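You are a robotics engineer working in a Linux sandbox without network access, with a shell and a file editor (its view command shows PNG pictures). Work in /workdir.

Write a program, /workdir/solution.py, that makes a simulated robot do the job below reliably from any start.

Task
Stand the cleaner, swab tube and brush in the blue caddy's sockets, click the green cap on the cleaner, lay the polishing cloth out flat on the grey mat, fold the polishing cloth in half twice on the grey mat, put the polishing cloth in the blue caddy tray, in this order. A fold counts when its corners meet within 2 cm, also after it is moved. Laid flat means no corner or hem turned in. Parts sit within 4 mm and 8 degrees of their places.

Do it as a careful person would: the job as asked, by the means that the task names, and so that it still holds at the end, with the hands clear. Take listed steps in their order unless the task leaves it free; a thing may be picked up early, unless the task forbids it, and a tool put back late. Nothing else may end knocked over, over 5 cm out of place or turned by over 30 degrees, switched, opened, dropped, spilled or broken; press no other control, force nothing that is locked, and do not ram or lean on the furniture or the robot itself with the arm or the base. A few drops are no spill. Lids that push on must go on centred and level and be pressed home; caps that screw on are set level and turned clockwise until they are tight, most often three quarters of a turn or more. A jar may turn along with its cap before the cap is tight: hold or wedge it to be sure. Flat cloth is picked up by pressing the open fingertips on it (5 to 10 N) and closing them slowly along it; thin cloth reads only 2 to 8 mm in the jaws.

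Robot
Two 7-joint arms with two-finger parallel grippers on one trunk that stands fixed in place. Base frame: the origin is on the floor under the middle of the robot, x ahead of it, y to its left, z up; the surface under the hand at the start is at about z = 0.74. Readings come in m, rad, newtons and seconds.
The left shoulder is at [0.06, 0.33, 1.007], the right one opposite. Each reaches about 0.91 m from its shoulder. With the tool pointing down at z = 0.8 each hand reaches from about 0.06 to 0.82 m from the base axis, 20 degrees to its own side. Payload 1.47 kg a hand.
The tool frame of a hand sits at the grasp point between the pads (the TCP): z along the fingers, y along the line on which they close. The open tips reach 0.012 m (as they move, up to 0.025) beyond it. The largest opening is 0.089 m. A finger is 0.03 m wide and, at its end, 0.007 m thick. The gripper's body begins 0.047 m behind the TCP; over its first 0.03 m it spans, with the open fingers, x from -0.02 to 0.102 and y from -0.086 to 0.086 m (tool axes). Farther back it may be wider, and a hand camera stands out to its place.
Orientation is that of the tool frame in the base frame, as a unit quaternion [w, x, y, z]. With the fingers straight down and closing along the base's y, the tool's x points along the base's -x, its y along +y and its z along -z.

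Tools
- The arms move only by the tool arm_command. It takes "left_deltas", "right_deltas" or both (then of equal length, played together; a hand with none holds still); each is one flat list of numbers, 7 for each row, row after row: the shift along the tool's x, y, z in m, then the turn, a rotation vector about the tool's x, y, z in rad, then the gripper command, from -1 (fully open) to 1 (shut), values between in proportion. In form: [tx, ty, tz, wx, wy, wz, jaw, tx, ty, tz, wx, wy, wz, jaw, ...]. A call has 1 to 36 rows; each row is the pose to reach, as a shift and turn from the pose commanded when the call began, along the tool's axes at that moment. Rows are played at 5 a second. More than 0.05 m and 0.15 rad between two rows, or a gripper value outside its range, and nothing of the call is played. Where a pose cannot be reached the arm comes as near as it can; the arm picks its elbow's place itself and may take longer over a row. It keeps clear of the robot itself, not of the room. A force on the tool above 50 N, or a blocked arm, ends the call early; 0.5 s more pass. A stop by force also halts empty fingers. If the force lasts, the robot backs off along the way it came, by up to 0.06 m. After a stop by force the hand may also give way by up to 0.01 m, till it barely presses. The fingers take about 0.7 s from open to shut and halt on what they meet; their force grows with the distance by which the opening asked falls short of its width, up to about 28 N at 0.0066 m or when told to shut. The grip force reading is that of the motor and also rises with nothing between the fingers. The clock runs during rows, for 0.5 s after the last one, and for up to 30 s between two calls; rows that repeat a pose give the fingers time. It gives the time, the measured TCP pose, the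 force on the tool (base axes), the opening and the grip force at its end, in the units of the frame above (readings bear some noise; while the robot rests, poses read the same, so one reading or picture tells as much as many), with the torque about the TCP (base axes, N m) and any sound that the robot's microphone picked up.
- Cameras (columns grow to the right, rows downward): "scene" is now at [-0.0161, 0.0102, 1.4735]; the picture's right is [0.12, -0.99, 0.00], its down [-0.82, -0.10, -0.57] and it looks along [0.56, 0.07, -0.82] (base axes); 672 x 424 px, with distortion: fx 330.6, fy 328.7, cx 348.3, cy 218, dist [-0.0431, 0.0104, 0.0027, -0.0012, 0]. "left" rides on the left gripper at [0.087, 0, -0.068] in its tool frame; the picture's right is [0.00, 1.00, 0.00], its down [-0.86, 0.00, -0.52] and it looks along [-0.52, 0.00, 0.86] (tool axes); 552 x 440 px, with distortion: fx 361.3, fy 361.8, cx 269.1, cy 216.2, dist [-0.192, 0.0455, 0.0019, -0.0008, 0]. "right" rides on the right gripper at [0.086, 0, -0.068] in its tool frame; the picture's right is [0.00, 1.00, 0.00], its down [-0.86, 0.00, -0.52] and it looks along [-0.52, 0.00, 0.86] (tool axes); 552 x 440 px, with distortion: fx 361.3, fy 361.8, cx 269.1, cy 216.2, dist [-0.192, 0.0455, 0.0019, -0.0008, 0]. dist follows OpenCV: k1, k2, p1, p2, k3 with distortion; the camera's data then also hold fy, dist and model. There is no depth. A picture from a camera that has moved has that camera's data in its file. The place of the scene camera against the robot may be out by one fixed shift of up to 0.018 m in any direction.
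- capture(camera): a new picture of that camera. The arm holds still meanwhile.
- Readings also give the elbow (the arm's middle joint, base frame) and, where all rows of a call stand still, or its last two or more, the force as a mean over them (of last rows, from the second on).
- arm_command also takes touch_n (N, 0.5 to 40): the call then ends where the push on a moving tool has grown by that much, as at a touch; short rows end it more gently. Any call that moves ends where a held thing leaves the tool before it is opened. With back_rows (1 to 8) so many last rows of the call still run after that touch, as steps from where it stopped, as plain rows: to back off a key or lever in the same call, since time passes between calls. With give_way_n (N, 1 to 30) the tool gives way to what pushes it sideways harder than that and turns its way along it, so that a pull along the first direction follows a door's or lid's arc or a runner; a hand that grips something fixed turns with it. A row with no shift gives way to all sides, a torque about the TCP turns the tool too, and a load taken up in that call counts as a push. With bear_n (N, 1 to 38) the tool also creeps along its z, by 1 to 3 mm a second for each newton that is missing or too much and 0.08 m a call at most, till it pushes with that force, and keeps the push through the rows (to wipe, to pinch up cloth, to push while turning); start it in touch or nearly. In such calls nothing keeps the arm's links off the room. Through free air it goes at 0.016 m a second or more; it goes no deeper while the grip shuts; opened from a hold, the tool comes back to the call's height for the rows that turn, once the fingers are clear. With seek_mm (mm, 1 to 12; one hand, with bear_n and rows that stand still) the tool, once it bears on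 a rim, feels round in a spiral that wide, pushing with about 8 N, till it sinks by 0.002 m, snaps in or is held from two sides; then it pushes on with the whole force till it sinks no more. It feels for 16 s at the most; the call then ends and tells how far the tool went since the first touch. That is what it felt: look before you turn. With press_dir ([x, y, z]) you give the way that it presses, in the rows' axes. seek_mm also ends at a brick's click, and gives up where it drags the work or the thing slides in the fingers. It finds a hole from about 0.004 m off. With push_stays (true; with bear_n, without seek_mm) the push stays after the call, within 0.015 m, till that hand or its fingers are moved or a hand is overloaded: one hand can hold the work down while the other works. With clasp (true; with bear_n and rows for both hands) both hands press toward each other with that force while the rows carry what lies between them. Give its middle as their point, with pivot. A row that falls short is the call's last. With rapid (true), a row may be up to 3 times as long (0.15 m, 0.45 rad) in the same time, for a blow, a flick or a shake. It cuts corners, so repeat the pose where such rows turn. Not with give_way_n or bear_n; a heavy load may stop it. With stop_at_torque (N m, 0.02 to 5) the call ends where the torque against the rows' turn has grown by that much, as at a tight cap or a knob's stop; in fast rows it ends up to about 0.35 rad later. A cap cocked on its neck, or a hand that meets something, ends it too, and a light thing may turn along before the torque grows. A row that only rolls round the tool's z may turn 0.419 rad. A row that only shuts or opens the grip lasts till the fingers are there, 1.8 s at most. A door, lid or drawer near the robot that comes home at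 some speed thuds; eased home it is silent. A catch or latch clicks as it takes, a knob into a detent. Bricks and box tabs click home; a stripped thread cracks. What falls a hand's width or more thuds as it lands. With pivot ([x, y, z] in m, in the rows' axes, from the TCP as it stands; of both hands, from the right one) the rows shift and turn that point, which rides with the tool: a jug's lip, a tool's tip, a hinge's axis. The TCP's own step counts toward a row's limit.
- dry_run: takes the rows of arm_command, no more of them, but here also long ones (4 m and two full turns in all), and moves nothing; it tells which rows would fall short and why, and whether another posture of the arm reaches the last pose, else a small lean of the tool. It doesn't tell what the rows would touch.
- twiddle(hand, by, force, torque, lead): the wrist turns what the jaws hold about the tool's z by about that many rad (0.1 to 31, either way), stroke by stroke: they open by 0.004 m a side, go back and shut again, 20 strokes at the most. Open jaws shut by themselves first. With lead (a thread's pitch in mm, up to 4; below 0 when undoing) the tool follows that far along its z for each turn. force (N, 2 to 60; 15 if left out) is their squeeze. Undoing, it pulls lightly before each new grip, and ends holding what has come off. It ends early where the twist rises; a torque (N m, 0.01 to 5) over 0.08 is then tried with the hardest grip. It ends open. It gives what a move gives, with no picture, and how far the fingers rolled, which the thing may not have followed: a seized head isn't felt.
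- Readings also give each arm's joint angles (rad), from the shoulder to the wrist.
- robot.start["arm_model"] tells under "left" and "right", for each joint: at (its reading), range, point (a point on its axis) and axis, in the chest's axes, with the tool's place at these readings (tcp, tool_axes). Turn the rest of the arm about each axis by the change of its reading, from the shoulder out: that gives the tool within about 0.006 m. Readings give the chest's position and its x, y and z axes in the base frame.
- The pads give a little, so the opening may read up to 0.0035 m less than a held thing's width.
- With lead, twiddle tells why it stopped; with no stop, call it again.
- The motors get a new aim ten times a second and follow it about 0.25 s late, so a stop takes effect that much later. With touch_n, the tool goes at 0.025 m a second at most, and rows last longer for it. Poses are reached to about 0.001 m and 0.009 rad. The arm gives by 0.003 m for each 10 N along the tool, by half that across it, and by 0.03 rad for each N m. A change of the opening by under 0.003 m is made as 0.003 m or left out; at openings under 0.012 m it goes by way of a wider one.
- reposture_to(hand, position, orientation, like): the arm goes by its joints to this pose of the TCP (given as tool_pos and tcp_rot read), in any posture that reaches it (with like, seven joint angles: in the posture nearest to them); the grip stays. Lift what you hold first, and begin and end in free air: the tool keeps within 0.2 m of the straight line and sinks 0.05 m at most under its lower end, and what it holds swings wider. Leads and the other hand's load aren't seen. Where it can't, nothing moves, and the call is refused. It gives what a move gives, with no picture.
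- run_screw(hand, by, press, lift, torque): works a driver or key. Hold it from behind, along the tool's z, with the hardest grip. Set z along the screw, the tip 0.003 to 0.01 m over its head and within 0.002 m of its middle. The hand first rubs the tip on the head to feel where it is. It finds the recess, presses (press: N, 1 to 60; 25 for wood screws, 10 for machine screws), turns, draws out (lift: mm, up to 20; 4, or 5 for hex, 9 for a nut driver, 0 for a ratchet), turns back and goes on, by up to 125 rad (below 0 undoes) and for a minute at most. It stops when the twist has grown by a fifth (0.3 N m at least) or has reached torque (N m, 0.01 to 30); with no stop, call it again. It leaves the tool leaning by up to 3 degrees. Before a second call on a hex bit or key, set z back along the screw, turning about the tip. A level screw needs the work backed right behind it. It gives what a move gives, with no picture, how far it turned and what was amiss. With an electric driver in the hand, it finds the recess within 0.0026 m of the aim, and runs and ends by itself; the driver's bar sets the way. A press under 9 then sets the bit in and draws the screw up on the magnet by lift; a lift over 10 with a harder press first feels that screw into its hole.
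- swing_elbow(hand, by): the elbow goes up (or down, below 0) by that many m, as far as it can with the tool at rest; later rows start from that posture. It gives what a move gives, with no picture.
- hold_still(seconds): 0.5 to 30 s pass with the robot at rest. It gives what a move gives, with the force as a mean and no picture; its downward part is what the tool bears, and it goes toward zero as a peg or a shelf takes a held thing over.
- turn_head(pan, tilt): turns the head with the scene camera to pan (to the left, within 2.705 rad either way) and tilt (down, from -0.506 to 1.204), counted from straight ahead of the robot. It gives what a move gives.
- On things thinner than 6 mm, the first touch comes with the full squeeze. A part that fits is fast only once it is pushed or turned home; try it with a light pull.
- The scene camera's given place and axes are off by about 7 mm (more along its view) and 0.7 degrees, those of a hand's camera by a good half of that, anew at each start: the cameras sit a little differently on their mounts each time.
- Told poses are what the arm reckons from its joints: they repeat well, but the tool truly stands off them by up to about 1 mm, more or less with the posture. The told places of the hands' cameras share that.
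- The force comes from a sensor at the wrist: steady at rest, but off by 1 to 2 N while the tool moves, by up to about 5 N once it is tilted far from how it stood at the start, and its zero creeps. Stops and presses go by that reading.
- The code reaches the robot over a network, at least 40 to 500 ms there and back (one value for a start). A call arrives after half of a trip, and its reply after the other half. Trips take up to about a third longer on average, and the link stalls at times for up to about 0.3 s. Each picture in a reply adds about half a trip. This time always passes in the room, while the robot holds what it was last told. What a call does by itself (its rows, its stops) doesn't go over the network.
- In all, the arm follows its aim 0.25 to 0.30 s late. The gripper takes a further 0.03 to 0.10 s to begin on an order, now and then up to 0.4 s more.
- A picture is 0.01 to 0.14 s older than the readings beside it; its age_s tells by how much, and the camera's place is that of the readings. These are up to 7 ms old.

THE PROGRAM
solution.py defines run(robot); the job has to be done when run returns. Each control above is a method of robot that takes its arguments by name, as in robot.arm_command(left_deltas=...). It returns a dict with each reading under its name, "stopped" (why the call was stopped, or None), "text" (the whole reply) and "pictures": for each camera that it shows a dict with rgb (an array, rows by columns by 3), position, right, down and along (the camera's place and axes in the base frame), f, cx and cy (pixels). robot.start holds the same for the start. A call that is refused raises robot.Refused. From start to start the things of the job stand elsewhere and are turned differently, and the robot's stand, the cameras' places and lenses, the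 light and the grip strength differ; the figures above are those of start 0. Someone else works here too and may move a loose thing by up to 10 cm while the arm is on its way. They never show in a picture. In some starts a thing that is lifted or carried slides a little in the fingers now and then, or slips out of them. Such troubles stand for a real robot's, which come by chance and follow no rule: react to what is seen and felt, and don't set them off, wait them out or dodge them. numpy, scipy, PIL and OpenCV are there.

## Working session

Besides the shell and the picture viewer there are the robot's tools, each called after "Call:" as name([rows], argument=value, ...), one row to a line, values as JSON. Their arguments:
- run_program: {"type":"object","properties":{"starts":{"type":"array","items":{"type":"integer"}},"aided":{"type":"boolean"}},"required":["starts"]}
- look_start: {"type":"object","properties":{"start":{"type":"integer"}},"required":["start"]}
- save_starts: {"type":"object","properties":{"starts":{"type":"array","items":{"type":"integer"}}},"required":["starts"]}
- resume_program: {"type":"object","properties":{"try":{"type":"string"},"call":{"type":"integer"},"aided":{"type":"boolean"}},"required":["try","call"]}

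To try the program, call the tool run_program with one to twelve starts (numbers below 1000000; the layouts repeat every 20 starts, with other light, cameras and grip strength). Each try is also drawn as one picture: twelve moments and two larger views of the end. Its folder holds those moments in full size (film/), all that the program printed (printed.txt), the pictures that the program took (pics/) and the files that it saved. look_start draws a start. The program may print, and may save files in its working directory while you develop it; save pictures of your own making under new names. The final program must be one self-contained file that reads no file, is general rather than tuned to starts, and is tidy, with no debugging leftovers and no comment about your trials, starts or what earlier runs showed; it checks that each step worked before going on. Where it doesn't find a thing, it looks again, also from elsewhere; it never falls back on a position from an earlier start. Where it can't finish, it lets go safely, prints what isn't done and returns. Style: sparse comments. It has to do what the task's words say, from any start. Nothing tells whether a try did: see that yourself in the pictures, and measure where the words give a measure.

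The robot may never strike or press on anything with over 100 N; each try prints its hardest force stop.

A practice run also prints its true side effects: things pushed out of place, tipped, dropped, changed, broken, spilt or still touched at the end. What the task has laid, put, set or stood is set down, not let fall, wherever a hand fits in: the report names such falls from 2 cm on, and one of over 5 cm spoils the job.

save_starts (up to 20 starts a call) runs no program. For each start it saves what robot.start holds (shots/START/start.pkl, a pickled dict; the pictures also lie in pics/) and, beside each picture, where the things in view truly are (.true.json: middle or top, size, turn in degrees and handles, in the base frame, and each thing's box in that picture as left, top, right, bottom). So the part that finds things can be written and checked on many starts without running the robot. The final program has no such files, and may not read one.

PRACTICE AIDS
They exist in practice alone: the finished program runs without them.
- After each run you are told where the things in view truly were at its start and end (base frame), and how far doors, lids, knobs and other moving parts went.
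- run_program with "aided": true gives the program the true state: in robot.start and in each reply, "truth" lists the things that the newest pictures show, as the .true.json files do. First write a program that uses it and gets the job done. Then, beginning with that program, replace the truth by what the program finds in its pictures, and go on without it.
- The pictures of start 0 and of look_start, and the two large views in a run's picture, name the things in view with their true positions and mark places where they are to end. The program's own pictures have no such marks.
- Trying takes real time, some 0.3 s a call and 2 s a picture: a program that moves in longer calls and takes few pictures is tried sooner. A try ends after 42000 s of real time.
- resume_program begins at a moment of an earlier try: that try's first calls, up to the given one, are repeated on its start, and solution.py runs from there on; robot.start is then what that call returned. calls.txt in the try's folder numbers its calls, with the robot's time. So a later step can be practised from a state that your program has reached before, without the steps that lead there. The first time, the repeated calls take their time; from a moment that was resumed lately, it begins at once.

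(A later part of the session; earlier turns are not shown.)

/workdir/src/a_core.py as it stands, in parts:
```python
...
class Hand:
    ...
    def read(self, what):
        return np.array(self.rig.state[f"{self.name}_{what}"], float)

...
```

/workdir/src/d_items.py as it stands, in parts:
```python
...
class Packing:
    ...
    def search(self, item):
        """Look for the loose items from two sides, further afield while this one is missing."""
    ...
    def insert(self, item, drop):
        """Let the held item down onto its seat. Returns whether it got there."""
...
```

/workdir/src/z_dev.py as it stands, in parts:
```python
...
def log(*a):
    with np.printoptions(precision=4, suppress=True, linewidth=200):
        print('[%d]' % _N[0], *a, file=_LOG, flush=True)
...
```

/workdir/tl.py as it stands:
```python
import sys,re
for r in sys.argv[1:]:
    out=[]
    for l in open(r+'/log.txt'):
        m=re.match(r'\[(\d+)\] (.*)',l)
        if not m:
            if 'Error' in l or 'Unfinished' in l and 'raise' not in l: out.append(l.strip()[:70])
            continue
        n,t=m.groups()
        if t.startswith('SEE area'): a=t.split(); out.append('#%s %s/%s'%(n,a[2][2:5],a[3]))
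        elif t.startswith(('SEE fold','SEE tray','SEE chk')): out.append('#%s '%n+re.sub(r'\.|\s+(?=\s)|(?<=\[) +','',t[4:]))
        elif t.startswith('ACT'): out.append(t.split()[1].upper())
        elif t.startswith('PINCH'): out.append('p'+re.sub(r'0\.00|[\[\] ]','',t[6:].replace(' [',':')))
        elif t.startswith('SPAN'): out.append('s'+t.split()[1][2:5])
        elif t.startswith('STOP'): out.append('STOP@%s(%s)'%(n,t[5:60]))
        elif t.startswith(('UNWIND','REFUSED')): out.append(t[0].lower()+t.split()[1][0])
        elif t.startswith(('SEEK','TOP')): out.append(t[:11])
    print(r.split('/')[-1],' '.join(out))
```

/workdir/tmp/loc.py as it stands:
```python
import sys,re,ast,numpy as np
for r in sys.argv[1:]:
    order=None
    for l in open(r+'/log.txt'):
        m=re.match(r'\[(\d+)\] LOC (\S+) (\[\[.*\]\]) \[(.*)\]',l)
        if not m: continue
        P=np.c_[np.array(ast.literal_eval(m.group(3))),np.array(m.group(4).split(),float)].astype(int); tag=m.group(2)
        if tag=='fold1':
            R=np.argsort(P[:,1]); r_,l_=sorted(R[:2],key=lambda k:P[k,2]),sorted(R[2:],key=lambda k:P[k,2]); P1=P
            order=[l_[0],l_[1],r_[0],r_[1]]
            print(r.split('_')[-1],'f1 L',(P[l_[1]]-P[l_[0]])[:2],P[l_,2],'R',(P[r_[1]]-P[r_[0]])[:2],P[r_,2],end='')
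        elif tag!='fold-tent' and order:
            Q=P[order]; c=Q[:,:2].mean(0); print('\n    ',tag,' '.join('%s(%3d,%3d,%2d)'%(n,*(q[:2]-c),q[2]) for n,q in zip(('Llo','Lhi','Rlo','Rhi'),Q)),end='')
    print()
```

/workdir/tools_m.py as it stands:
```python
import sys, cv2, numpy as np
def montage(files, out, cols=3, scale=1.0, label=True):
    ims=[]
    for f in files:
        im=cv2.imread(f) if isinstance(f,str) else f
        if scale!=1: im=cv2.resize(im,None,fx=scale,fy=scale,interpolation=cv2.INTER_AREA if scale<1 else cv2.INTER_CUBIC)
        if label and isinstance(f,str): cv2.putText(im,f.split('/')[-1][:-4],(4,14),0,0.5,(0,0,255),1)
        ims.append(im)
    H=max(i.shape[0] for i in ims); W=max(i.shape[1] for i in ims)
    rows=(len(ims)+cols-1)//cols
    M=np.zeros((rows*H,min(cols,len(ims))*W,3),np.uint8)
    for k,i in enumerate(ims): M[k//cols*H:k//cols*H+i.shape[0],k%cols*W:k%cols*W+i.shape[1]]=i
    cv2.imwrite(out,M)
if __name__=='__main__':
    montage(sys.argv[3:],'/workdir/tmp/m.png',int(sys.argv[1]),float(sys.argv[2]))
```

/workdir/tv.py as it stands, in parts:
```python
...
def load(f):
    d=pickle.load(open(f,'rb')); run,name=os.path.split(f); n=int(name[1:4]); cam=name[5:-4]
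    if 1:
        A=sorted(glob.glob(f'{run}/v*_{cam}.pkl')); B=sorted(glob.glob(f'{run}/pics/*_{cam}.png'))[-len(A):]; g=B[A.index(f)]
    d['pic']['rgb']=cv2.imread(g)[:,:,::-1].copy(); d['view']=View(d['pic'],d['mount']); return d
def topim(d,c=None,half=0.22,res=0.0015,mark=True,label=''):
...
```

View /workdir/tmp/m.png

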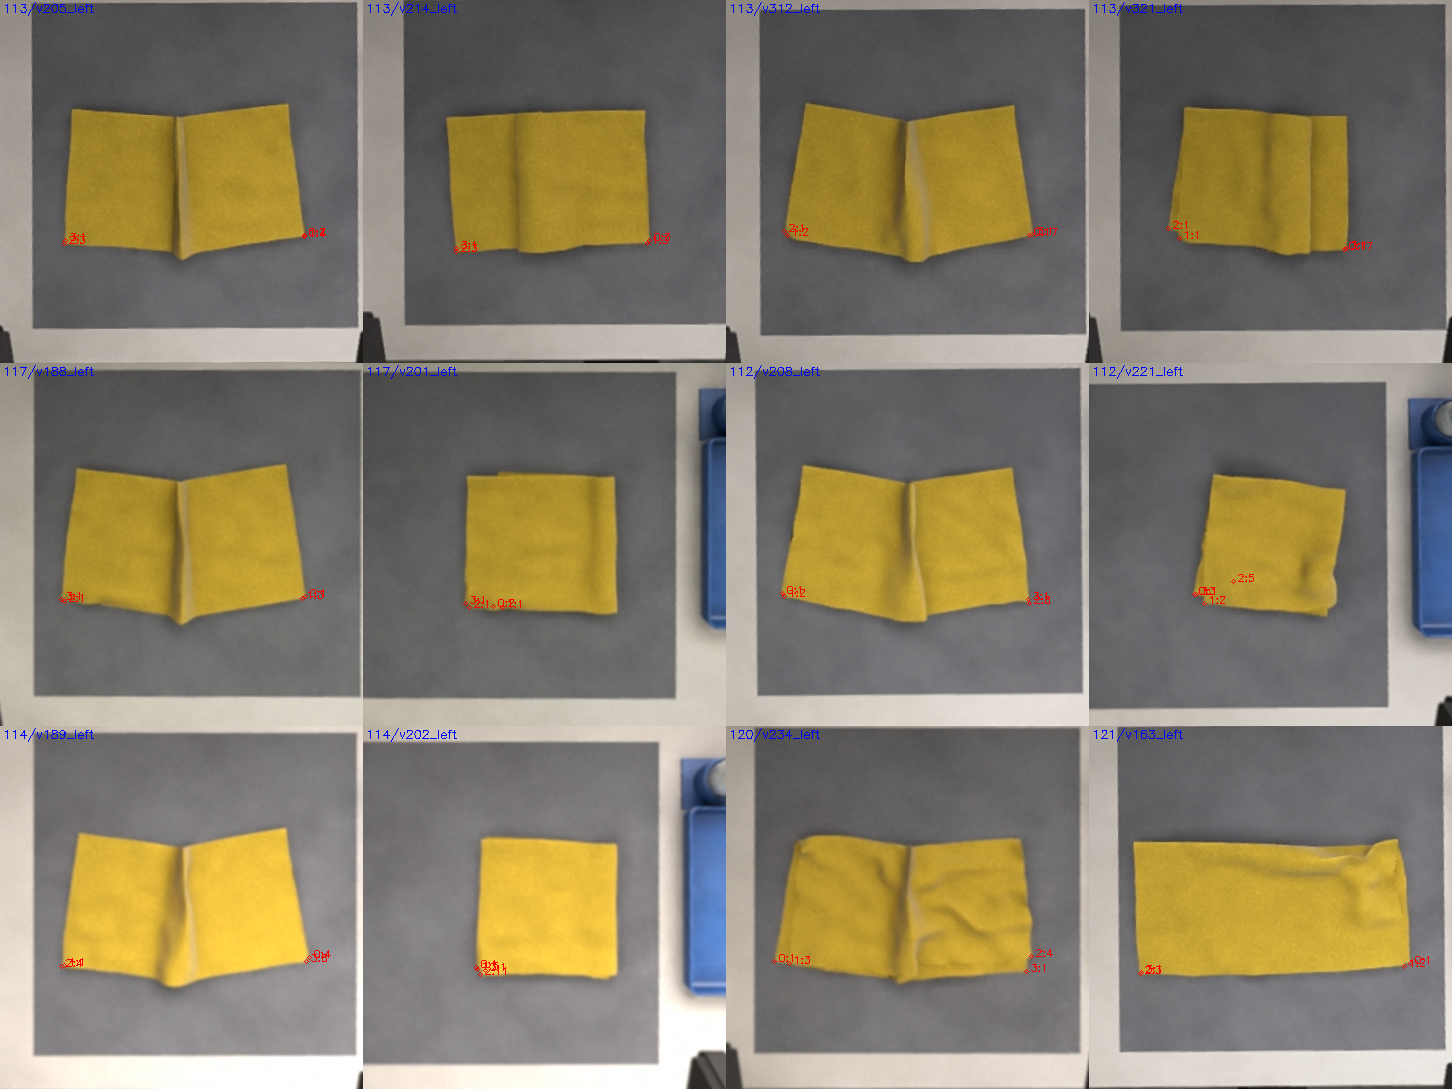

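```bash
cd /workdir; cat exp/f2.py | cut -c1-260; python tl.py runs/023_* | cut -c1-700 | grep -o "023_start[0-9]*\|fold.*" | cut -c1-400
```

```text
def chk(c, tag, *more):
    c.bench.call('capture', camera='scene'); t = TRUTH.get('polishing cloth')
    gaps('chk' + tag, *more)
    if t: log('LOC', tag, np.round(1000 * c.mat.local(np.array(t['own_corners']))).astype(int).tolist())
def seen(c, tag):
    o = c.look(); q = o.quad(); gaps('%s %.4f' % (tag, o.area), np.round(1000 * np.linalg.norm(q - np.roll(q, 1, 0), axis=1)))
    t = TRUTH.get('polishing cloth')
    if t: log('LOC', tag, np.round(1000 * c.mat.local(np.array(t['own_corners']))).astype(int).tolist())
    return o
def arc_lay(c):
    yaw = c.left.pose[3]; q = -np.pi / 2
    c.take_up(yaw - c.mat.angle - np.pi + q)
    c.carry((*c.mat.local(c.left.tips), 0.165, c.swing), step=0.025)
    arc = [(-0.13 + 0.135 * np.sin(t), 0.03 + 0.14 * np.cos(t), 0.06 - 0.012 * t, -t) for t in np.linspace(0, np.pi / 2, 7)]
    c.comb(0.17, 0.15, *arc, (0.005, -0.08, 0.015, q), (0.005, -0.11, 0.008, q))
    log('PINCH', 'end', [c.left.width]); c.where = c.mat.point(0, -0.05)[:2]; c.release(0.03)
def frame(o):
    t = o.quad(); out = unit(perp(t[0] + t[1] - t[2] - t[3]))
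    return t, out, nearest_turn(bearing(out), np.pi, np.pi)
def t2(c, o, h=0.07, inset=0.017):
    t, out, yaw = frame(o); H = c.left; z = c.mat.z
    c.pinch({H: H.tips_at(lifted((t[1] + t[2]) / 2 - inset * out, z), yaw, 0.04)})
    H.go(H.at(z=z + 0.025 + h), step=0.015); chk(c, 'tent', H.width)
    H.go(H.at(z=z + 0.025 + h - 0.012), step=0.01); c.release(0.05)
    o = seen(c, 'fold-tent'); t, out, yaw = frame(o)
    P = lambda gap, up: H.tips_at(lifted(t.mean(0), z + up), yaw, gap)
    c.bench.approach({H: P(0.075, 0)}, 0.012)
    H.go(P(0.075, 0.008), *[P(g, 0.005) for g in np.r_[np.linspace(0.065, 0, 12), 0, 0, 0]])
    H.go(H.at(z=H.position[2] + 0.03), step=0.015); H.busy = True; log('PINCH', 'mid', [H.width]); chk(c, 'mid')
    arc_lay(c)
def t5(c, o, inset=0.04, force=8, gap=0.036):
    t, out, yaw = frame(o); H = c.left
    xy = t.mean(0) if inset is None else (t[1] + t[2]) / 2 - inset * out
    p = H.tips_at(lifted(xy, c.mat.z), yaw, gap); c.bench.approach({H: p}, 0.008)
    H.go(*[H.at(gap=gap * k) for k in [1] * 9 + [0.83, 0.67, 0.5, 0.33, 0.17, 0, 0, 0]], bear_n=force); chk(c, 'shut', H.width)
    H.go(H.at(z=H.position[2] + 0.03), step=0.015); H.busy = True; log('PINCH', 'mid', [H.width]); chk(c, 'mid')
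    arc_lay(c)
def t4(c, o, high=0.07, lean=0.5, f=0.028, over=0.008):
    t = o.quad(); H = c.right; z = c.mat.z
    edge, goal = (t[0] + t[1]) / 2, (t[2] + t[3]) / 2; out = -perp(unit(t[1] - t[0])); out2 = perp(unit(t[2] - t[3]))
    yaw = nearest_turn(bearing(perp(out)), -np.pi, np.pi); yaw2 = nearest_turn(bearing(perp(out2)), -np.pi, np.pi)
    P = lambda gap, up: H.tips_at(lifted(edge + (0.004 - PINCH_GAP + gap / 2) * out, z + up), yaw, gap, -0.08 * out, 0.645)
    c.bench.approach({H: P(PINCH_GAP, 0)}, 0.008); H.grip([PINCH_GAP] * 7, bear_n=8); low = H.tips[2] - z - 0.002
    H.go(*[P(g, low) for g in np.r_[np.linspace(PINCH_GAP, 0, 9), 0, 0]]); H.busy = True
    a, b = edge - 0.032 * out, goal - f * out2
    Q = lambda s, up, gap=0.0, d=0.0: H.tips_at(lifted(a + s * (b - a) + d * out2, z + up), yaw + s * (yaw2 - yaw), gap, -(0.08 + s * (lean - 0.08)) * out2, 0.645)
    H.go(Q(0.04, 0.025), step=0.015); log('PINCH', 'scoop', [H.width]); chk(c, 'scoop'); H.look()
    H.go(Q(0.2, 0.8 * high), Q(0.5, high), Q(0.8, 0.8 * high), Q(1, 0.03, 0, over), step=0.025); chk(c, 'over', H.width)
    H.go(Q(1, 0.015, 0, over), Q(1, 0.008), step=0.008); chk(c, 'down', H.width)
    H.go(*[Q(1, 0.008 + 0.25 * g, g) for g in (0.008, 0.016, 0.024, 0.024)], Q(1, 0.06, 0.024, 0.02)); H.busy = False
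    c.where = c.mat.point(-0.03, 0.08)[:2]; seen(c, 'fold-loose')
    P2 = lambda d, up: H.tips_at(lifted(goal + d * out2, z + up), yaw2, 0.0)
    c.bench.approach({H: P2(-0.04, 0)}, 0.04); H.go(P2(-0.012, 0.008), P2(-0.008, 0.002), step=0.008); c.bench.call('hold_still', seconds=5); H.go(P2(-0.008, 0.05))
def dry(c):
    m = c.mat
    for span in (0.16, 0.13, 0.11):
        for lean in (0, 0.1):
            L, R = [h.tips_at(m.point(0, h.side * span / 2, 0.16), h.side * 1.5 * np.pi, 0.036, -h.side * lean * m.left) for h in (c.left, c.right)]
            if span == 0.16 and not lean: c.bench.approach({h: h.tips_at(m.point(0, h.side * 0.1, 0.05), h.side * 1.5 * np.pi, 0.036) for h in (c.left, c.right)}, 0.11)
            log('DRY', span, lean, c.bench.move({c.left: [L], c.right: [R]}, step=0.005, touch_n=6), c.left.tips - c.right.tips, c.bench.state['text'][-200:].replace('\n', ' '))
023_start0
fold1 00438 05 [282 6 293 11] [288 287] z [8 6 4 13] [290 139 301 142] T10 #132 chkshut 045 [252 13 280 18] [267 265] z [7 6 4 13] 00051 pmid:19 #134 chkmid 046 [259 14 289 19] [276 272] z [7 6 4 13] pend:19 #140 fold2 00297 035 [11 192 45 155] [164 182] z [1 14 1 1] [140 246 100 165]
023_start1
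023_start12
fold1 00437 05 [12 292 4 285] [293 284] z [1 1 3 7] [284 144 297 142] T10 #75 chkshut 045 [12 265 3 258] [266 257] z [1 1 3 8] 00053 pmid:23 #77 chkmid 045 [12 268 3 261] [269 260] z [1 1 3 8] pend:23 #83 fold2 00224 026 [11 4 13 10] [9 14] z [2 2 4 1] [143 139 148 144] p0:53 p0:21 s214 #102 029/0.34 OPEN p0:23 p0:23 s235 #119 041/0.48 OPEN p0:21 p0:23 s228 #136 069/0.8 <run_path>.Unfinished: the 
023_start13
fold1 00441 052 [295 8 292 5] [299 288] z [1 2 2 1] [296 140 297 142] T2 p0:43 #80 chktent 038 [228 7 225 4] [231 222] z [1 2 3 1] 00043 #84 fold-tent 00325 038 [227 9 222 4] [230 219] z [1 2 3 1] [227 142 201 144] pmid:0.0132 #88 chkmid 032 [195 13 184 3] [197 182] z [1 3 3 1] pend:43 #94 fold2 00233 027 [20 26 77 33] [51 45] z [1 1 1 1] [176 145 127 134] ul p0:23 p0:23 s263 #113 055/0.64 HEM p0:
023_start14
fold1 00440 051 [295 9 291 5] [299 287] z [1 2 2 1] [295 140 290 141] T4 pscoop:19 #76 chkscoop 048 [294 37 283 4] [297 280] z [1 34 2 1] #79 chkover 03 [153 120 82 5] [157 80] z [3 48 2 1] 00019 #81 chkdown 03 [153 115 74 4] [157 74] z [3 29 2 1] 00019 #84 fold-loose 00267 031 [153 161 8 4] [157 11] z [3 5 1 1] [189 160 145 143] #90 fold2 00263 031 [145 155 7 5] [151 11] z [1 5 1 1] [185 159 144 
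023_start16
fold1 00443 05 [295 8 283 5] [291 287] z [1 3 3 1] [293 142 296 142] T2LOW p0:43 #76 chktent 041 [255 9 242 4] [251 246] z [1 3 3 1] 00043 #80 fold-tent 00368 042 [255 9 242 5] [251 246] z [1 3 3 1] [252 143 229 144] pmid:35 #84 chkmid 033 [211 8 198 5] [206 203] z [1 3 3 1] pend:35 #90 fold2 00228 026 [3 11 5 11] [10 13] z [7 6 10 9] [152 146 146 141] p0:23 p0:2 s291 #107 049/0.57 HEM p0:23,23 s2
023_start18
fold1 00436 05 [288 6 291 6] [292 287] z [7 1 1 5] [291 140 291 141] T4FLAT pscoop:64 #151 chkscoop 046 [279 6 282 12] [282 278] z [7 1 18 29] #154 chkover 023 [61 7 58 29] [59 63] z [8 1 9 36] 0006 #156 chkdown 023 [48 8 58 34] [58 53] z [9 1 7 36] 00064 #159 fold-loose 00228 027 [22 4 24 16] [22 23] z [3 1 20 6] [150 150 150 140] #165 fold2 00231 027 [22 3 21 13] [19 23] z [3 1 15 4] [149 149 15
023_start19
fold1 00442 05 [ 6 293 5 294] [294 293] z [6 12 7 1] [294 147 296 146] T5 #129 chkshut 046 [ 6 279 6 280] [280 279] z [6 12 7 1] 00059 pmid:59 #131 chkmid 046 [ 5 276 6 278] [277 277] z [5 12 7 1] pend:41 #137 fold2 00240 027 [30 19 20 10] [38 16] z [4 1 1 3] [135 142 128 163]
023_start2
023_start3
023_start5
fold1 00434 049 [292 6 289 5] [293 288] z [6 3 1 2] [288 144 295 143] T4FLAT pscoop:27 #110 chkscoop 044 [269 26 276 5] [270 276] z [34 13 1 2] #113 chkover 024 [37 79 78 5] [38 80] z [38 35 1 2] 00027 #115 chkdown 025 [33 48 66 4] [34 67] z [30 30 1 2] 00027 #118 fold-loose 00209 025 [23 61 69 5] [24 71] z [23 25 1 2] [140 148 128 149] #124 fold2 00208 024 [23 54 68 5] [25 69] z [21 27 1 2] [141 
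023_start9
fold1 00441 051 [295 5 291 2] [296 290] z [1 3 2 1] [293 143 296 141] T5 #78 chkshut 047 [278 5 275 2] [279 274] z [1 3 2 1] 00044 pmid:44 #80 chkmid 045 [269 5 265 2] [270 264] z [1 3 2 1] pend:4 #86 fold2 00235 027 [4 5 14 15] [17 7] z [3 1 1 5] [150 144 136 147] ul p0:23 p1:27 s205 #107 051/0.59 HEM p0:23,23 s217 #117 071/0.82 WIPE ur #125 084/0.96 SMOOTH STOP@128(press None) #130 086/0.99 p0:2
```

```bash
cd /workdir; for s in 113:205:214 117:188:201 112:208:221 118:186:196; do IFS=: read a b c <<< "$s"; echo == $a; awk -v b=$b -v c=$c '{n=substr($1,2)+0; if (n>=b && n<=c) print}' runs/034_start$a/log.txt | grep -v " pic " | cut -c1-170; done
```

```text
== 113
[205] LOC fold-tent [[-76, -120], [-77, -120], [-85, 143], [-82, 143]] [2. 4. 3. 1.]
[205] SEE fold-tent G4 168x263 a377 c3
[206]   . l t524 r2515 [0.46  0.153 0.777 3.174 0.006 0.002 0.06 ] w 0.0601 F [0.4 0.  0. ]   
[207]   . l t534 r2581 [ 0.457  0.152  0.771  3.162 -0.004 -0.     0.   ] w 0.0043 F [0.1 0.1 0.4]   
[207] PINCH hem [0.0043]
[208]   . l t535 r2595 [ 0.458  0.152  0.79   3.172 -0.004  0.002  0.   ] w 0.0043 F [ 0.3 -0.1 -0.2]   
[209]   . l t538 r2615 [0.512 0.154 0.776 3.172 0.006 0.    0.05 ] w 0.0495 F [ 0.8 -0.2 -0.1]   
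[210]   . l t546 r2669 [ 0.511  0.154  0.777  3.174 -0.004 -0.002  0.   ] w 0.0125 F [ 0.5 -0.4  0.1]   
[211]   . l t548 r2677 [ 0.511  0.154  0.807  3.174 -0.004 -0.002  0.   ] w 0.0125 F [ 0.5 -0.2 -0.5]   
[211] PINCH mid [0.0125]
[212]   . l t550 r2688 [ 0.511  0.153  0.827  3.174 -0.002 -0.002  0.03 ] w 0.03 F [ 0.2  0.  -0.1]   
[213]   . l t552 r2698 [0.497 0.154 1.109 3.142 0.313 0.002 0.089] w 0.0889 F [ 0.1  0.1 -0.4]   
[214] LOC fold2 [[-86, -90], [-89, -88], [-98, 122], [-95, 122]] [3. 3. 3. 1.]
[214] SEE fold2 G212 155x218 a324 c2
[214] ACT redo
== 117
[188] LOC fold-tent [[-70, -120], [-71, -116], [-75, 146], [-73, 149]] [1. 3. 1. 1.]
[188] SEE fold-tent G5 172x267 a379 c3
[189]   . l t469 r2225 [ 0.468 -0.043  0.777  3.16  -0.002 -0.     0.06 ] w 0.0601 F [-0.4 -0.2  0.1]   
[190]   . l t478 r2339 [ 0.468 -0.043  0.77   3.16  -0.004  0.002  0.   ] w 0.0048 F [-0.3 -0.1  1.7]   
[190] PINCH hem [0.0048]
[191]   . l t480 r2362 [ 0.468 -0.044  0.789  3.162  0.006 -0.002  0.   ] w 0.0048 F [-0.2 -0.2 -0.2]   
[192]   . l t482 r2383 [ 0.521 -0.043  0.777  3.154 -0.004  0.002  0.05 ] w 0.0504 F [-0.4 -0.2 -0.2]   
[193]   . l t492 r2455 [ 0.522 -0.044  0.777  3.158  0.     0.     0.   ] w 0.0063 F [-0.1 -0.3  2.5]   
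[194]   . l t493 r2471 [ 0.522 -0.043  0.806  3.158 -0.     0.002  0.   ] w 0.0057 F [-0.3 -0.1  0. ]   
[194] PINCH mid [0.0057]
[195]   . l t496 r2507 [ 0.521 -0.044  0.93   3.158 -0.     0.002  0.   ] w 0.0057 F [-0.5  0.  -0.3]   
[196]   . l t499 r2550 [ 0.259 -0.009  0.841  4.707 -0.001 -0.001  0.   ] w 0.0053 F [-0.4  0.   0.1]   
[197]   . l t504 r2594 [ 0.641 -0.007  0.778  4.714  0.004 -0.004  0.   ] w 0.0053 F [-0.4  0.   0.4]   
[198]   . l t510 r2662 [ 0.527 -0.145  0.772  3.148 -0.002  0.004  0.   ] w 0.0053 F [-0.5 -0.1  0. ]   
[198] PINCH end [0.0053]
[199]   . l t513 r2681 [ 0.526 -0.144  0.79   3.148 -0.004  0.006  0.03 ] w 0.0304 F [-0.2 -0.1 -0.3]   
[200]   . l t515 r2687 [ 0.514 -0.078  1.11   3.14   0.311 -0.006  0.089] w 0.0888 F [ 0.   0.1 -0.4]   
[201] LOC fold2 [[-78, 21], [-80, 11], [-80, 47], [-75, 52]] [2. 1. 1. 1.]
[201] SEE fold2 G41 153x168 a248 c9
== 112
[208] LOC fold-tent [[-67, 152], [-70, 149], [-77, -119], [-75, -119]] [1. 2. 8. 1.]
[208] SEE fold-tent G7 169x270 a378 c6
[209]   . l t579 r3132 [ 0.517 -0.045  0.779  3.124  0.002  0.004  0.06 ] w 0.0603 F [-0.4 -0.4  0.3]   
[210]   . l t598 r3262 [ 0.517 -0.045  0.774  3.124 -0.002 -0.006  0.   ] w 0.0048 F [-0.6 -0.2  1.8]   
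[210] PINCH hem [0.0048]
[211]   . l t600 r3275 [ 0.516 -0.044  0.79   3.124 -0.002  0.004  0.   ] w 0.0048 F [-0.5 -0.5  0.1]   
[212]   . l t602 r3287 [ 0.57  -0.045  0.778  3.13   0.     0.002  0.05 ] w 0.0504 F [-0.5 -0.2  0. ]   
[213]   . l t608 r3321 [ 0.57  -0.045  0.778  3.124  0.002 -0.002  0.   ] w 0.0041 F [-0.7 -0.6  1.7]   
[214]   . l t610 r3350 [ 0.569 -0.045  0.808  3.124  0.002 -0.     0.   ] w 0.0041 F [-0.4 -0.5 -0.1]   
[214] PINCH mid [0.0041]
[215]   . l t612 r3386 [ 0.569 -0.045  0.93   3.124  0.002 -0.     0.   ] w 0.0041 F [-0.4 -0.3 -0.4]   
[216]   . l t616 r3447 [ 0.31  -0.011  0.843  4.719 -0.001 -0.004  0.   ] w 0.0036 F [-0.4 -0.6 -0.6]   
[217]   . l t621 r3507 [ 0.69  -0.008  0.779  4.724  0.035 -0.018  0.   ] w 0.0041 F [-0.9 -0.5  1.2]   
[218]   . l t627 r3584 [ 0.576 -0.144  0.775  3.146  0.004  0.     0.   ] w 0.0036 F [-0.7  0.4  2.2]   
[218] PINCH end [0.0036]
[219]   . l t629 r3606 [ 0.575 -0.144  0.793  3.146 -0.     0.002  0.03 ] w 0.03 F [-0.7 -0.5  0.6]   
[220]   . l t632 r3620 [ 0.565 -0.079  1.11   3.148  0.307  0.003  0.089] w 0.0883 F [-0.8 -0.2 -0.9]   
[221] LOC fold2 [[-53, 34], [-63, 24], [-39, -8], [-53, 32]] [3. 2. 5. 1.]
[221] SEE fold2 G45 144x155 a211 c18
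== 118
[186] LOC fold2p [[-69, 20], [-66, 22], [-71, 13], [-73, 10]] [3. 5. 6. 1.]
[186] SEE fold2p G14 151x154 a227 c12
[187]   . l t539 r2734 [0.381 0.47  1.021 2.698 0.001 0.006 0.089] w 0.0888 F [0.2 0.3 0.4]   
[187]   . r t539 r2734 [ 0.626 -0.213  1.069 -3.138  0.332 -0.003  0.089] w 0.0884 F [0.2 0.3 0.1]   
[188] CADDY [ 0.6453 -0.2143] 0.026179938779914945 [0.651, -0.216, 0.756]
[189]   . r t543 r2742 [ 0.613 -0.038  0.778 -3.146  0.     0.17   0.027] w 0.0271 F [-0.2  0.7  0.6]   
[190]   . r t545 r2753 [ 0.613 -0.036  0.769 -3.146  0.     0.166  0.027] w 0.0277 F [-3.6 -1.9  8.1] {'bear_n': 8}  
[191]   . r t548 r2776 [ 0.617 -0.026  0.768 -3.152  0.011  0.184  0.   ] w 0.0083 F [-0.2 -3.  13.2]   
[192]   . r t550 r2797 [ 0.613 -0.024  0.781 -3.152 -0.001  0.18   0.   ] w 0.0033 F [-0.1  0.7 -0.1]   
[192] PINCH scoop [0.0033]
[193]   . r t553 r2835 [ 0.618 -0.277  0.781 -3.138 -0.004  0.002  0.   ] w 0.0036 F [-0.2  1.4  1.3]   
[193] PINCH in [0.0036]
[194]   . r t556 r2860 [ 0.618 -0.277  0.8   -3.138 -0.004 -0.008  0.034] w 0.0337 F [ 0.1  0.1 -0.3]   
[195]   . r t559 r2865 [ 0.609 -0.216  1.11  -3.14   0.311  0.     0.089] w 0.0884 F [ 0.2  0.3 -0.5]   
[196] LOC tray [[-75, -230], [-73, -229], [-94, -265], [-76, -236]] [7. 9. 5. 5.]
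[196] SEE tray G42 159x163 a237 c41
[196] ACT redo
```

```bash
cd /workdir; cat > tmp/tents.py <<'E'
import sys,re,glob
sys.path.insert(0,'/workdir')
from tv import *
ims=[]
for r in sys.argv[1:]:
    L=open(r+'/log.txt').read()
    for m in re.finditer(r'\[(\d+)\] SEE fold-tent (G\d+)',L):
        n=int(m.group(1)); g=re.search(r'SEE fold2 (G\d+)',L[m.end():])
        d=load(glob.glob('%s/v%03d_*.pkl'%(r,n))[0]); C=np.array(d['truth']['polishing cloth']['own_corners']).mean(0)+[0.06,0,0]
        im=topim(d,C,0.1,0.0007,False); im=im[:,70:-70].copy(); cv2.putText(im,'%s %s'%(r[-3:],g.group(1) if g else ''),(3,12),0,0.45,(255,0,0),1); cv2.line(im,(im.shape[1]//2,im.shape[0]-12),(im.shape[1]//2,im.shape[0]),(0,0,255)); ims.append(im)
montage(ims,'/workdir/tmp/m.png',9)
E
python tmp/tents.py runs/034_* runs/028_*; python tmp/loc.py runs/034_* | cut -c1-200
```

```text
start112 f1 L [-4 -4] [1 2] R [-3  0] [1 8]
     fold2 Llo( -1, 13, 3) Lhi(-11,  3, 2) Rlo( -1, 11, 1) Rhi( 13,-28, 5)
     fold2p Llo( -1, 14, 3) Lhi( -9,  1, 4) Rlo( -1, 12, 1) Rhi( 13,-27, 5)
start113 f1 L [-4  0] [1 3] R [-2  0] [2 4]
     fold2 Llo( -3,105, 1) Lhi( -6,105, 3) Rlo(  6,-106, 3) Rhi(  3,-104, 3)start113 f1 L [5 4] [1 1] R [5 7] [ 1 17]
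     fold2 Llo(  2, 87, 1) Lhi( 13, 99, 1) Rlo( -9,-96, 1) Rhi( -6,-91,17)
start114 f1 L [-1  2] [1 3] R [-3  4] [4 8]
     fold2 Llo(  1,  2, 5) Lhi( -2, -1,11) Rlo(  2,  4, 1) Rhi( -1, -5, 1)
     fold2p Llo(  1,  3, 5) Lhi( -3, -1, 9) Rlo(  3,  4, 1) Rhi( -1, -6, 1)
     tray Llo(  1,  2, 9) Lhi( -3, -5,14) Rlo(  2,  5, 5) Rhi(  0, -2, 5)
start115 f1 L [ 1 -2] [1 6] R [-2  7] [1 2]
     fold2 Llo(  3,  5, 4) Lhi( -1,  0, 8) Rlo(  0,  2, 4) Rhi( -2, -6, 2)
     fold2p Llo(  3,  6, 4) Lhi(  0, -2, 9) Rlo(  0,  3, 4) Rhi( -2, -7, 2)
     tray Llo(  1,  3,10) Lhi(  0, -5,15) Rlo(  0,  3, 9) Rhi(  0, -1, 6)
start116 f1 L [ 0 -2] [1 3] R [-3  6] [ 1 12]
     fold2 Llo(  1,  8, 3) Lhi(  0,  4, 6) Rlo(  0, -1, 2) Rhi( -1,-11, 1)
     fold2p Llo(  1,  8, 3) Lhi(  0,  4, 5) Rlo(  0, -1, 2) Rhi( -1,-11, 1)
     tray Llo( -2,  3, 8) Lhi( -1,  0,11) Rlo(  1,  0, 7) Rhi(  2, -4, 5)
start117 f1 L [1 3] [1 1] R [-1  4] [1 3]
     fold2 Llo( -1, 14, 1) Lhi(  3, 19, 1) Rlo(  0,-11, 2) Rhi( -1,-21, 1)
     fold2p Llo( -2, 11, 1) Lhi(  3, 19, 1) Rlo(  1,-11, 2) Rhi( -2,-20, 1)start117 f1 L [-2  1] [1 2] R [-8  4] [1 6]
     fold2 Llo( -3,  3, 1) Lhi( -8, -3, 1) Rlo( 11,  7, 4) Rhi(  0, -6, 1)
     fold2p Llo( -3,  3, 1) Lhi( -8, -3, 1) Rlo( 11,  7, 3) Rhi(  0, -7, 1)
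start118 f1 L [-1  0] [1 3] R [-3 10] [1 7]
     fold2 Llo(  3,  5, 5) Lhi( -1, -2, 6) Rlo(  0,  3, 3) Rhi( -3, -6, 1)
     fold2p Llo(  3,  5, 5) Lhi( -1, -3, 6) Rlo(  0,  3, 3) Rhi( -3, -6, 1)
     tray Llo(  6, 11, 9) Lhi(-14,-25, 5) Rlo(  4, 10, 7) Rhi(  3,  4, 5)
start119 f1 L [0 0] [1 3] R [-4  7] [1 2]
     fold2 Llo(  2,  6, 3) Lhi( -2, -3, 6) Rlo(  0,  3, 2) Rhi( -1, -6, 1)
     fold2p Llo(  3,  6, 3) Lhi( -4, -2, 6) Rlo(  1,  3, 2) Rhi( -1, -6, 1)
     tray Llo(  2,  4, 8) Lhi( -4, -6,11) Rlo(  2,  4, 6) Rhi(  0, -3, 5)
start120 f1 L [ -2 -14] [1 2] R [ 15 -11] [1 5]
     fold2 Llo(  0, 12, 1) Lhi(-10, -9, 2) Rlo( 10,  9, 1) Rhi(  1,-12, 1)
     fold2p Llo(  0, 11, 1) Lhi(-11, -8, 2) Rlo( 10,  9, 1) Rhi(  1,-11, 1)
start121 f1 L [0 1] [1 3] R [-3  7] [1 2]start121 f1 L [-1  4] [1 3] R [-3  8] [1 1]
     fold2 Llo(  3,  1, 5) Lhi( -2,  1, 6) Rlo(  1,  2, 4) Rhi( -2, -6, 2)
     fold2p Llo(  3,  2, 4) Lhi( -1,  2, 5) Rlo(  0,  2, 2) Rhi( -2, -6, 1)
     tray Llo(  1,  2, 8) Lhi( -2, -3, 9) Rlo(  0,  2, 7) Rhi(  0, -1, 5)
start126 f1 L [-3 -6] [1 4] R [ 0 -2] [1 3]
     fold2 Llo(  3,  6, 5) Lhi( -1, -3, 8) Rlo(  1,  3, 1) Rhi( -3, -6, 1)
     fold2p Llo(  4,  6, 4) Lhi( -2, -3, 8) Rlo(  2,  3, 1) Rhi( -4, -6, 1)
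     tray Llo(  2,  4, 8) Lhi(  0, -2,13) Rlo(  0,  1, 5) Rhi( -2, -3, 5)
start127 f1 L [1 1] [4 5] R [-4  5] [1 2]
     fold2 Llo(  0,  3, 9) Lhi( -1,  0,10) Rlo(  2,  1, 5) Rhi(  0, -6, 3)
     fold2p Llo( -1,  4, 7) Lhi( -2,  0, 8) Rlo(  3,  2, 4) Rhi(  0, -6, 3)
     tray Llo( -1,  2,13) Lhi( -2, -4,13) Rlo(  2,  3, 9) Rhi(  1,  0, 7)
```

View /workdir/tmp/m.png

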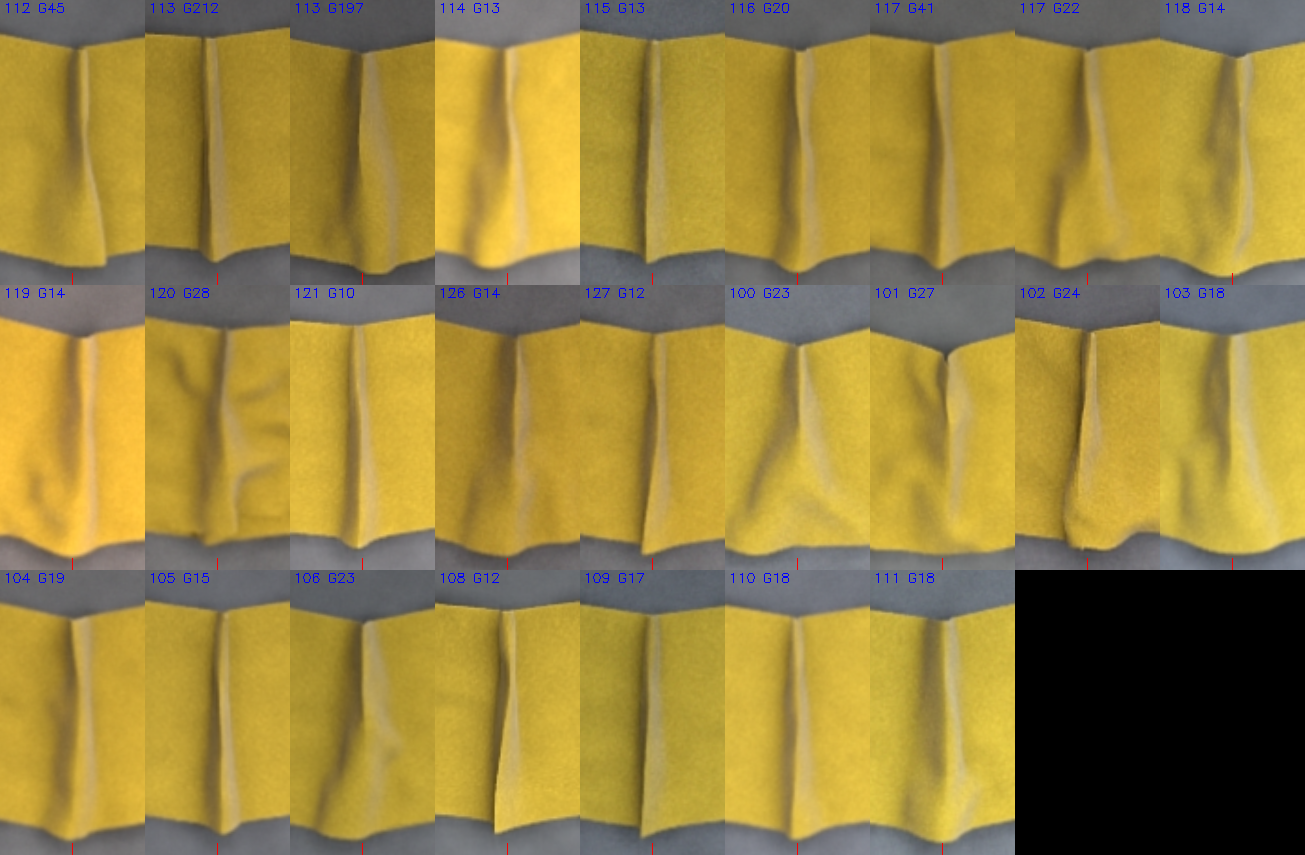

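```bash
cd /workdir; R=runs; grep -n "SEE tray\|SEE fold2" $R/028_start103/log.txt $R/028_start106/log.txt; python tv.py 4 0.12 0.0007 $R/034_start118/v186_*.pkl $R/034_start118/v196_*.pkl $R/034_start118/v202_*.pkl $R/034_start126/v275_*.pkl $(for s in 103 106; do for n in $(grep "SEE tray\|SEE fold2 " $R/028_start$s/log.txt | cut -c2-4); do ls $R/028_start$s/v${n}_*.pkl; done; done); grep -A8 "SEE tray" $R/034_start118/log.txt | cut -c1-200;  grep -B8 "PINCH scoop" $R/028_start103/log.txt | cut -c1-170 | tail -5
```

```text
runs/028_start103/log.txt:359:[222] SEE fold2 G18 151x152 a224
runs/028_start103/log.txt:378:[234] SEE tray G38 154x162 a231
runs/028_start106/log.txt:345:[203] SEE fold2 G23 152x157 a226
runs/028_start106/log.txt:368:[217] SEE tray G24 151x153 a224
[196] SEE tray G42 159x163 a237 c41
[196] ACT redo
[197]   . r t564 r2879 [ 0.601 -0.212  0.778 -1.568  0.003  0.003  0.036] w 0.0356 F [ 0.   0.4 -0.1]   
[198]   . r t572 r2999 [ 0.604 -0.211  0.773 -1.565  0.007  0.004  0.   ] w 0.0089 F [-1.7  0.6  9.1] {'bear_n': 8}  
[199]   . r t574 r3012 [ 0.602 -0.212  0.798 -1.565  0.003  0.006  0.   ] w 0.0 F [0.2 0.3 0.2]  stopped in row 3 (right hand): the held thing left the tool; the commanded pose is now the 
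[199] PINCH 0 [0.0]
[200]   . r t576 r3017 [ 0.602 -0.212  0.817 -1.565  0.003  0.006  0.04 ] w 0.0399 F [ 0.   0.6 -0.3]   
[201]   . r t580 r3023 [ 0.606 -0.213  1.11  -3.138  0.307 -0.003  0.089] w 0.0888 F [-0.1  0.2 -0.5]   
[202]   pic right [[0.545, -0.14, 0.747], [0.548, -0.14, 0.749], [0.54, -0.17, 0.751], [0.544, -0.145, 0.745]] 0.27 0.764
[227]   . r t692 r3950 [ 0.458 -0.121  0.776 -3.256  0.017  0.163  0.027] w 0.0275 F [0.2 0.  0.4]   
[228]   . r t694 r3975 [ 0.459 -0.119  0.768 -3.258  0.019  0.159  0.027] w 0.0275 F [-3.1 -0.7  7.4] {'bear_n': 8}  
[229]   . r t697 r4024 [ 0.464 -0.107  0.766 -3.256  0.028  0.179  0.   ] w 0.0053 F [-0.2 -2.7 13.6]   
[230]   . r t698 r4052 [ 0.46  -0.107  0.783 -3.254  0.02   0.175  0.   ] w 0.0048 F [ 0.1  0.4 -0.1]   
[230] PINCH scoop [0.0048]
```

View /workdir/tmp/m.png

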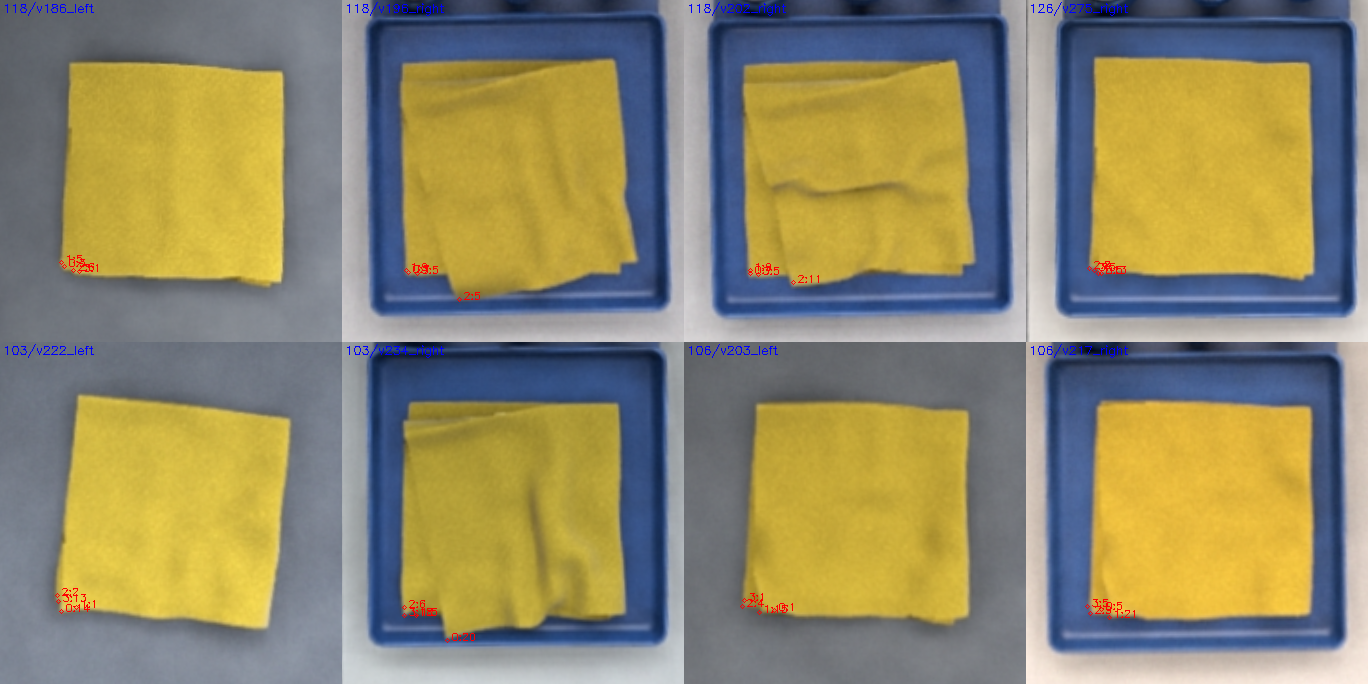

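```bash
cd /workdir; cat > tmp/sc.py <<'E'
import sys,re
for r in sys.argv[1:]:
    L=open(r+'/log.txt').read().split('\n')
    for i,l in enumerate(L):
        if 'PINCH scoop' in l:
            f=lambda s:re.search(r'\[([^\]]*)\] w (\S+) F \[(.*?)\]',s[8:]).groups()
            a,b,c=f(L[i-3]),f(L[i-2]),f(L[i-1])
            g0=[x for x in L[:i] if 'SEE fold2' in x][-1].split()[3]; g1=[x for x in L[i:] if 'SEE tray' in x][:1]
            pin=[x for x in L[i:] if 'PINCH in' in x][:1]
            print(r[-12:],g0,g1 and g1[0].split()[3],'z',a[0].split()[2],b[0].split()[2],c[0].split()[2],'w',b[1],c[1],pin and pin[0].split()[-1],'F',a[2].split(),b[2].split())
E
python tmp/sc.py runs/028_* runs/034_*; ls runs | tail -32 | tr '\n' ' '; cat exp/f4.py 2>/dev/null | cut -c1-220 | head -40
```

```text
028_start100 G23 G17 z 0.767 0.767 0.783 w 0.0081 0.004 [0.004] F ['-2.1', '-2.1', '7.4'] ['-0.6', '-3.8', '13.']
028_start101 G27 G17 z 0.768 0.768 0.782 w 0.0066 0.0032 [0.0038] F ['-2.2', '-1.4', '7.6'] ['-1.2', '-2.7', '15.6']
028_start102 G24 G18 z 0.768 0.769 0.78 w 0.008 0.0032 [0.0032] F ['-3.5', '-2.8', '8.3'] ['-1.3', '-3.9', '15.2']
028_start103 G18 G38 z 0.768 0.766 0.783 w 0.0053 0.0048 [0.0048] F ['-3.1', '-0.7', '7.4'] ['-0.2', '-2.7', '13.6']
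028_start104 G19 G9 z 0.768 0.767 0.783 w 0.008 0.0056 [0.0056] F ['-3.5', '-1.9', '8.9'] ['-1.2', '-3.3', '12.6']
028_start105 G15 G11 z 0.768 0.766 0.784 w 0.0067 0.004 [0.004] F ['-2.1', '-1.7', '6.5'] ['-0.7', '-3.8', '12.3']
028_start106 G23 G24 z 0.768 0.77 0.781 w 0.0059 0.0033 [0.004] F ['-2.5', '-0.4', '7.'] ['-1.8', '-0.1', '14.9']
028_start108 G12 G7 z 0.767 0.766 0.783 w 0.0048 0.0044 [0.0044] F ['-2.8', '-2.4', '7.4'] ['-0.2', '-3.6', '11.']
028_start109 G17 G8 z 0.768 0.767 0.784 w 0.0077 0.0056 [0.0048] F ['-2.9', '-1.4', '6.3'] ['-0.7', '-2.7', '10.1']
028_start110 G18 G15 z 0.768 0.767 0.782 w 0.0081 0.0044 [0.0048] F ['-2.4', '-1.3', '7.4'] ['-0.6', '-3.5', '13.9']
028_start111 G18 G10 z 0.768 0.767 0.782 w 0.0076 0.0053 [0.0053] F ['-2.5', '-2.1', '8.8'] ['0.', '-3.3', '13.4']
034_start114 G12 G15 z 0.767 0.766 0.78 w 0.008 0.0048 [0.0048] F ['-4.6', '-2.6', '9.'] ['-1.6', '-4.3', '13.2']
034_start115 G14 G10 z 0.768 0.767 0.782 w 0.0084 0.004 [0.0048] F ['-2.4', '-0.6', '8.'] ['-1.1', '-2.5', '13.4']
034_start116 G20 G9 z 0.768 0.767 0.784 w 0.0077 0.0044 [0.0048] F ['-2.5', '-2.1', '6.4'] ['-0.6', '-4.4', '11.6']
034_start118 G14 G42 z 0.769 0.768 0.781 w 0.0083 0.0033 [0.0036] F ['-3.6', '-1.9', '8.1'] ['-0.2', '-3.', '13.2']
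034_start119 G14 G14 z 0.768 0.767 0.782 w 0.0085 0.0045 [0.0047] F ['-3.8', '-3.6', '7.8'] ['-1.2', '-4.3', '12.']
034_start121 G11 G6 z 0.768 0.767 0.782 w 0.0066 0.0043 [0.0047] F ['-4.', '-2.3', '8.8'] ['-0.5', '-4.1', '13.6']
034_start126 G15 G9 z 0.768 0.771 0.778 w 0.0036 0.0032 [0.0032] F ['-1.7', '-1.1', '8.1'] ['0.1', '-1.9', '18.5']
034_start127 G11 G10 z 0.768 0.767 0.782 w 0.0088 0.0056 [0.0052] F ['-2.8', '-2.5', '8.2'] ['-0.6', '-3.1', '11.7']
025_start16 026_start16 027_start16 028_start100 028_start101 028_start102 028_start103 028_start104 028_start105 028_start106 028_start107 028_start108 028_start109 028_start110 028_start111 029_start102 030_start102 031_start102 032_start102 033_start102 034_start112 034_start113 034_start114 034_start115 034_start116 034_start117 034_start118 034_start119 034_start120 034_start121 034_start126 034_start127 
```

```bash
cd /workdir; R=runs; python tv.py 6 0.25 0.0021 $(for p in 112:247 112:268 112:285 112:304 113:233 113:252 113:338 113:355 113:374 117:225 117:244 117:316 120:275 120:296 120:313 120:330 120:351 121:182 121:201 121:211 121:223 121:241 113:266 113:284; do ls $R/034_start${p%:*}/v${p#*:}_*.pkl; done)
```

```text
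(no output)
```

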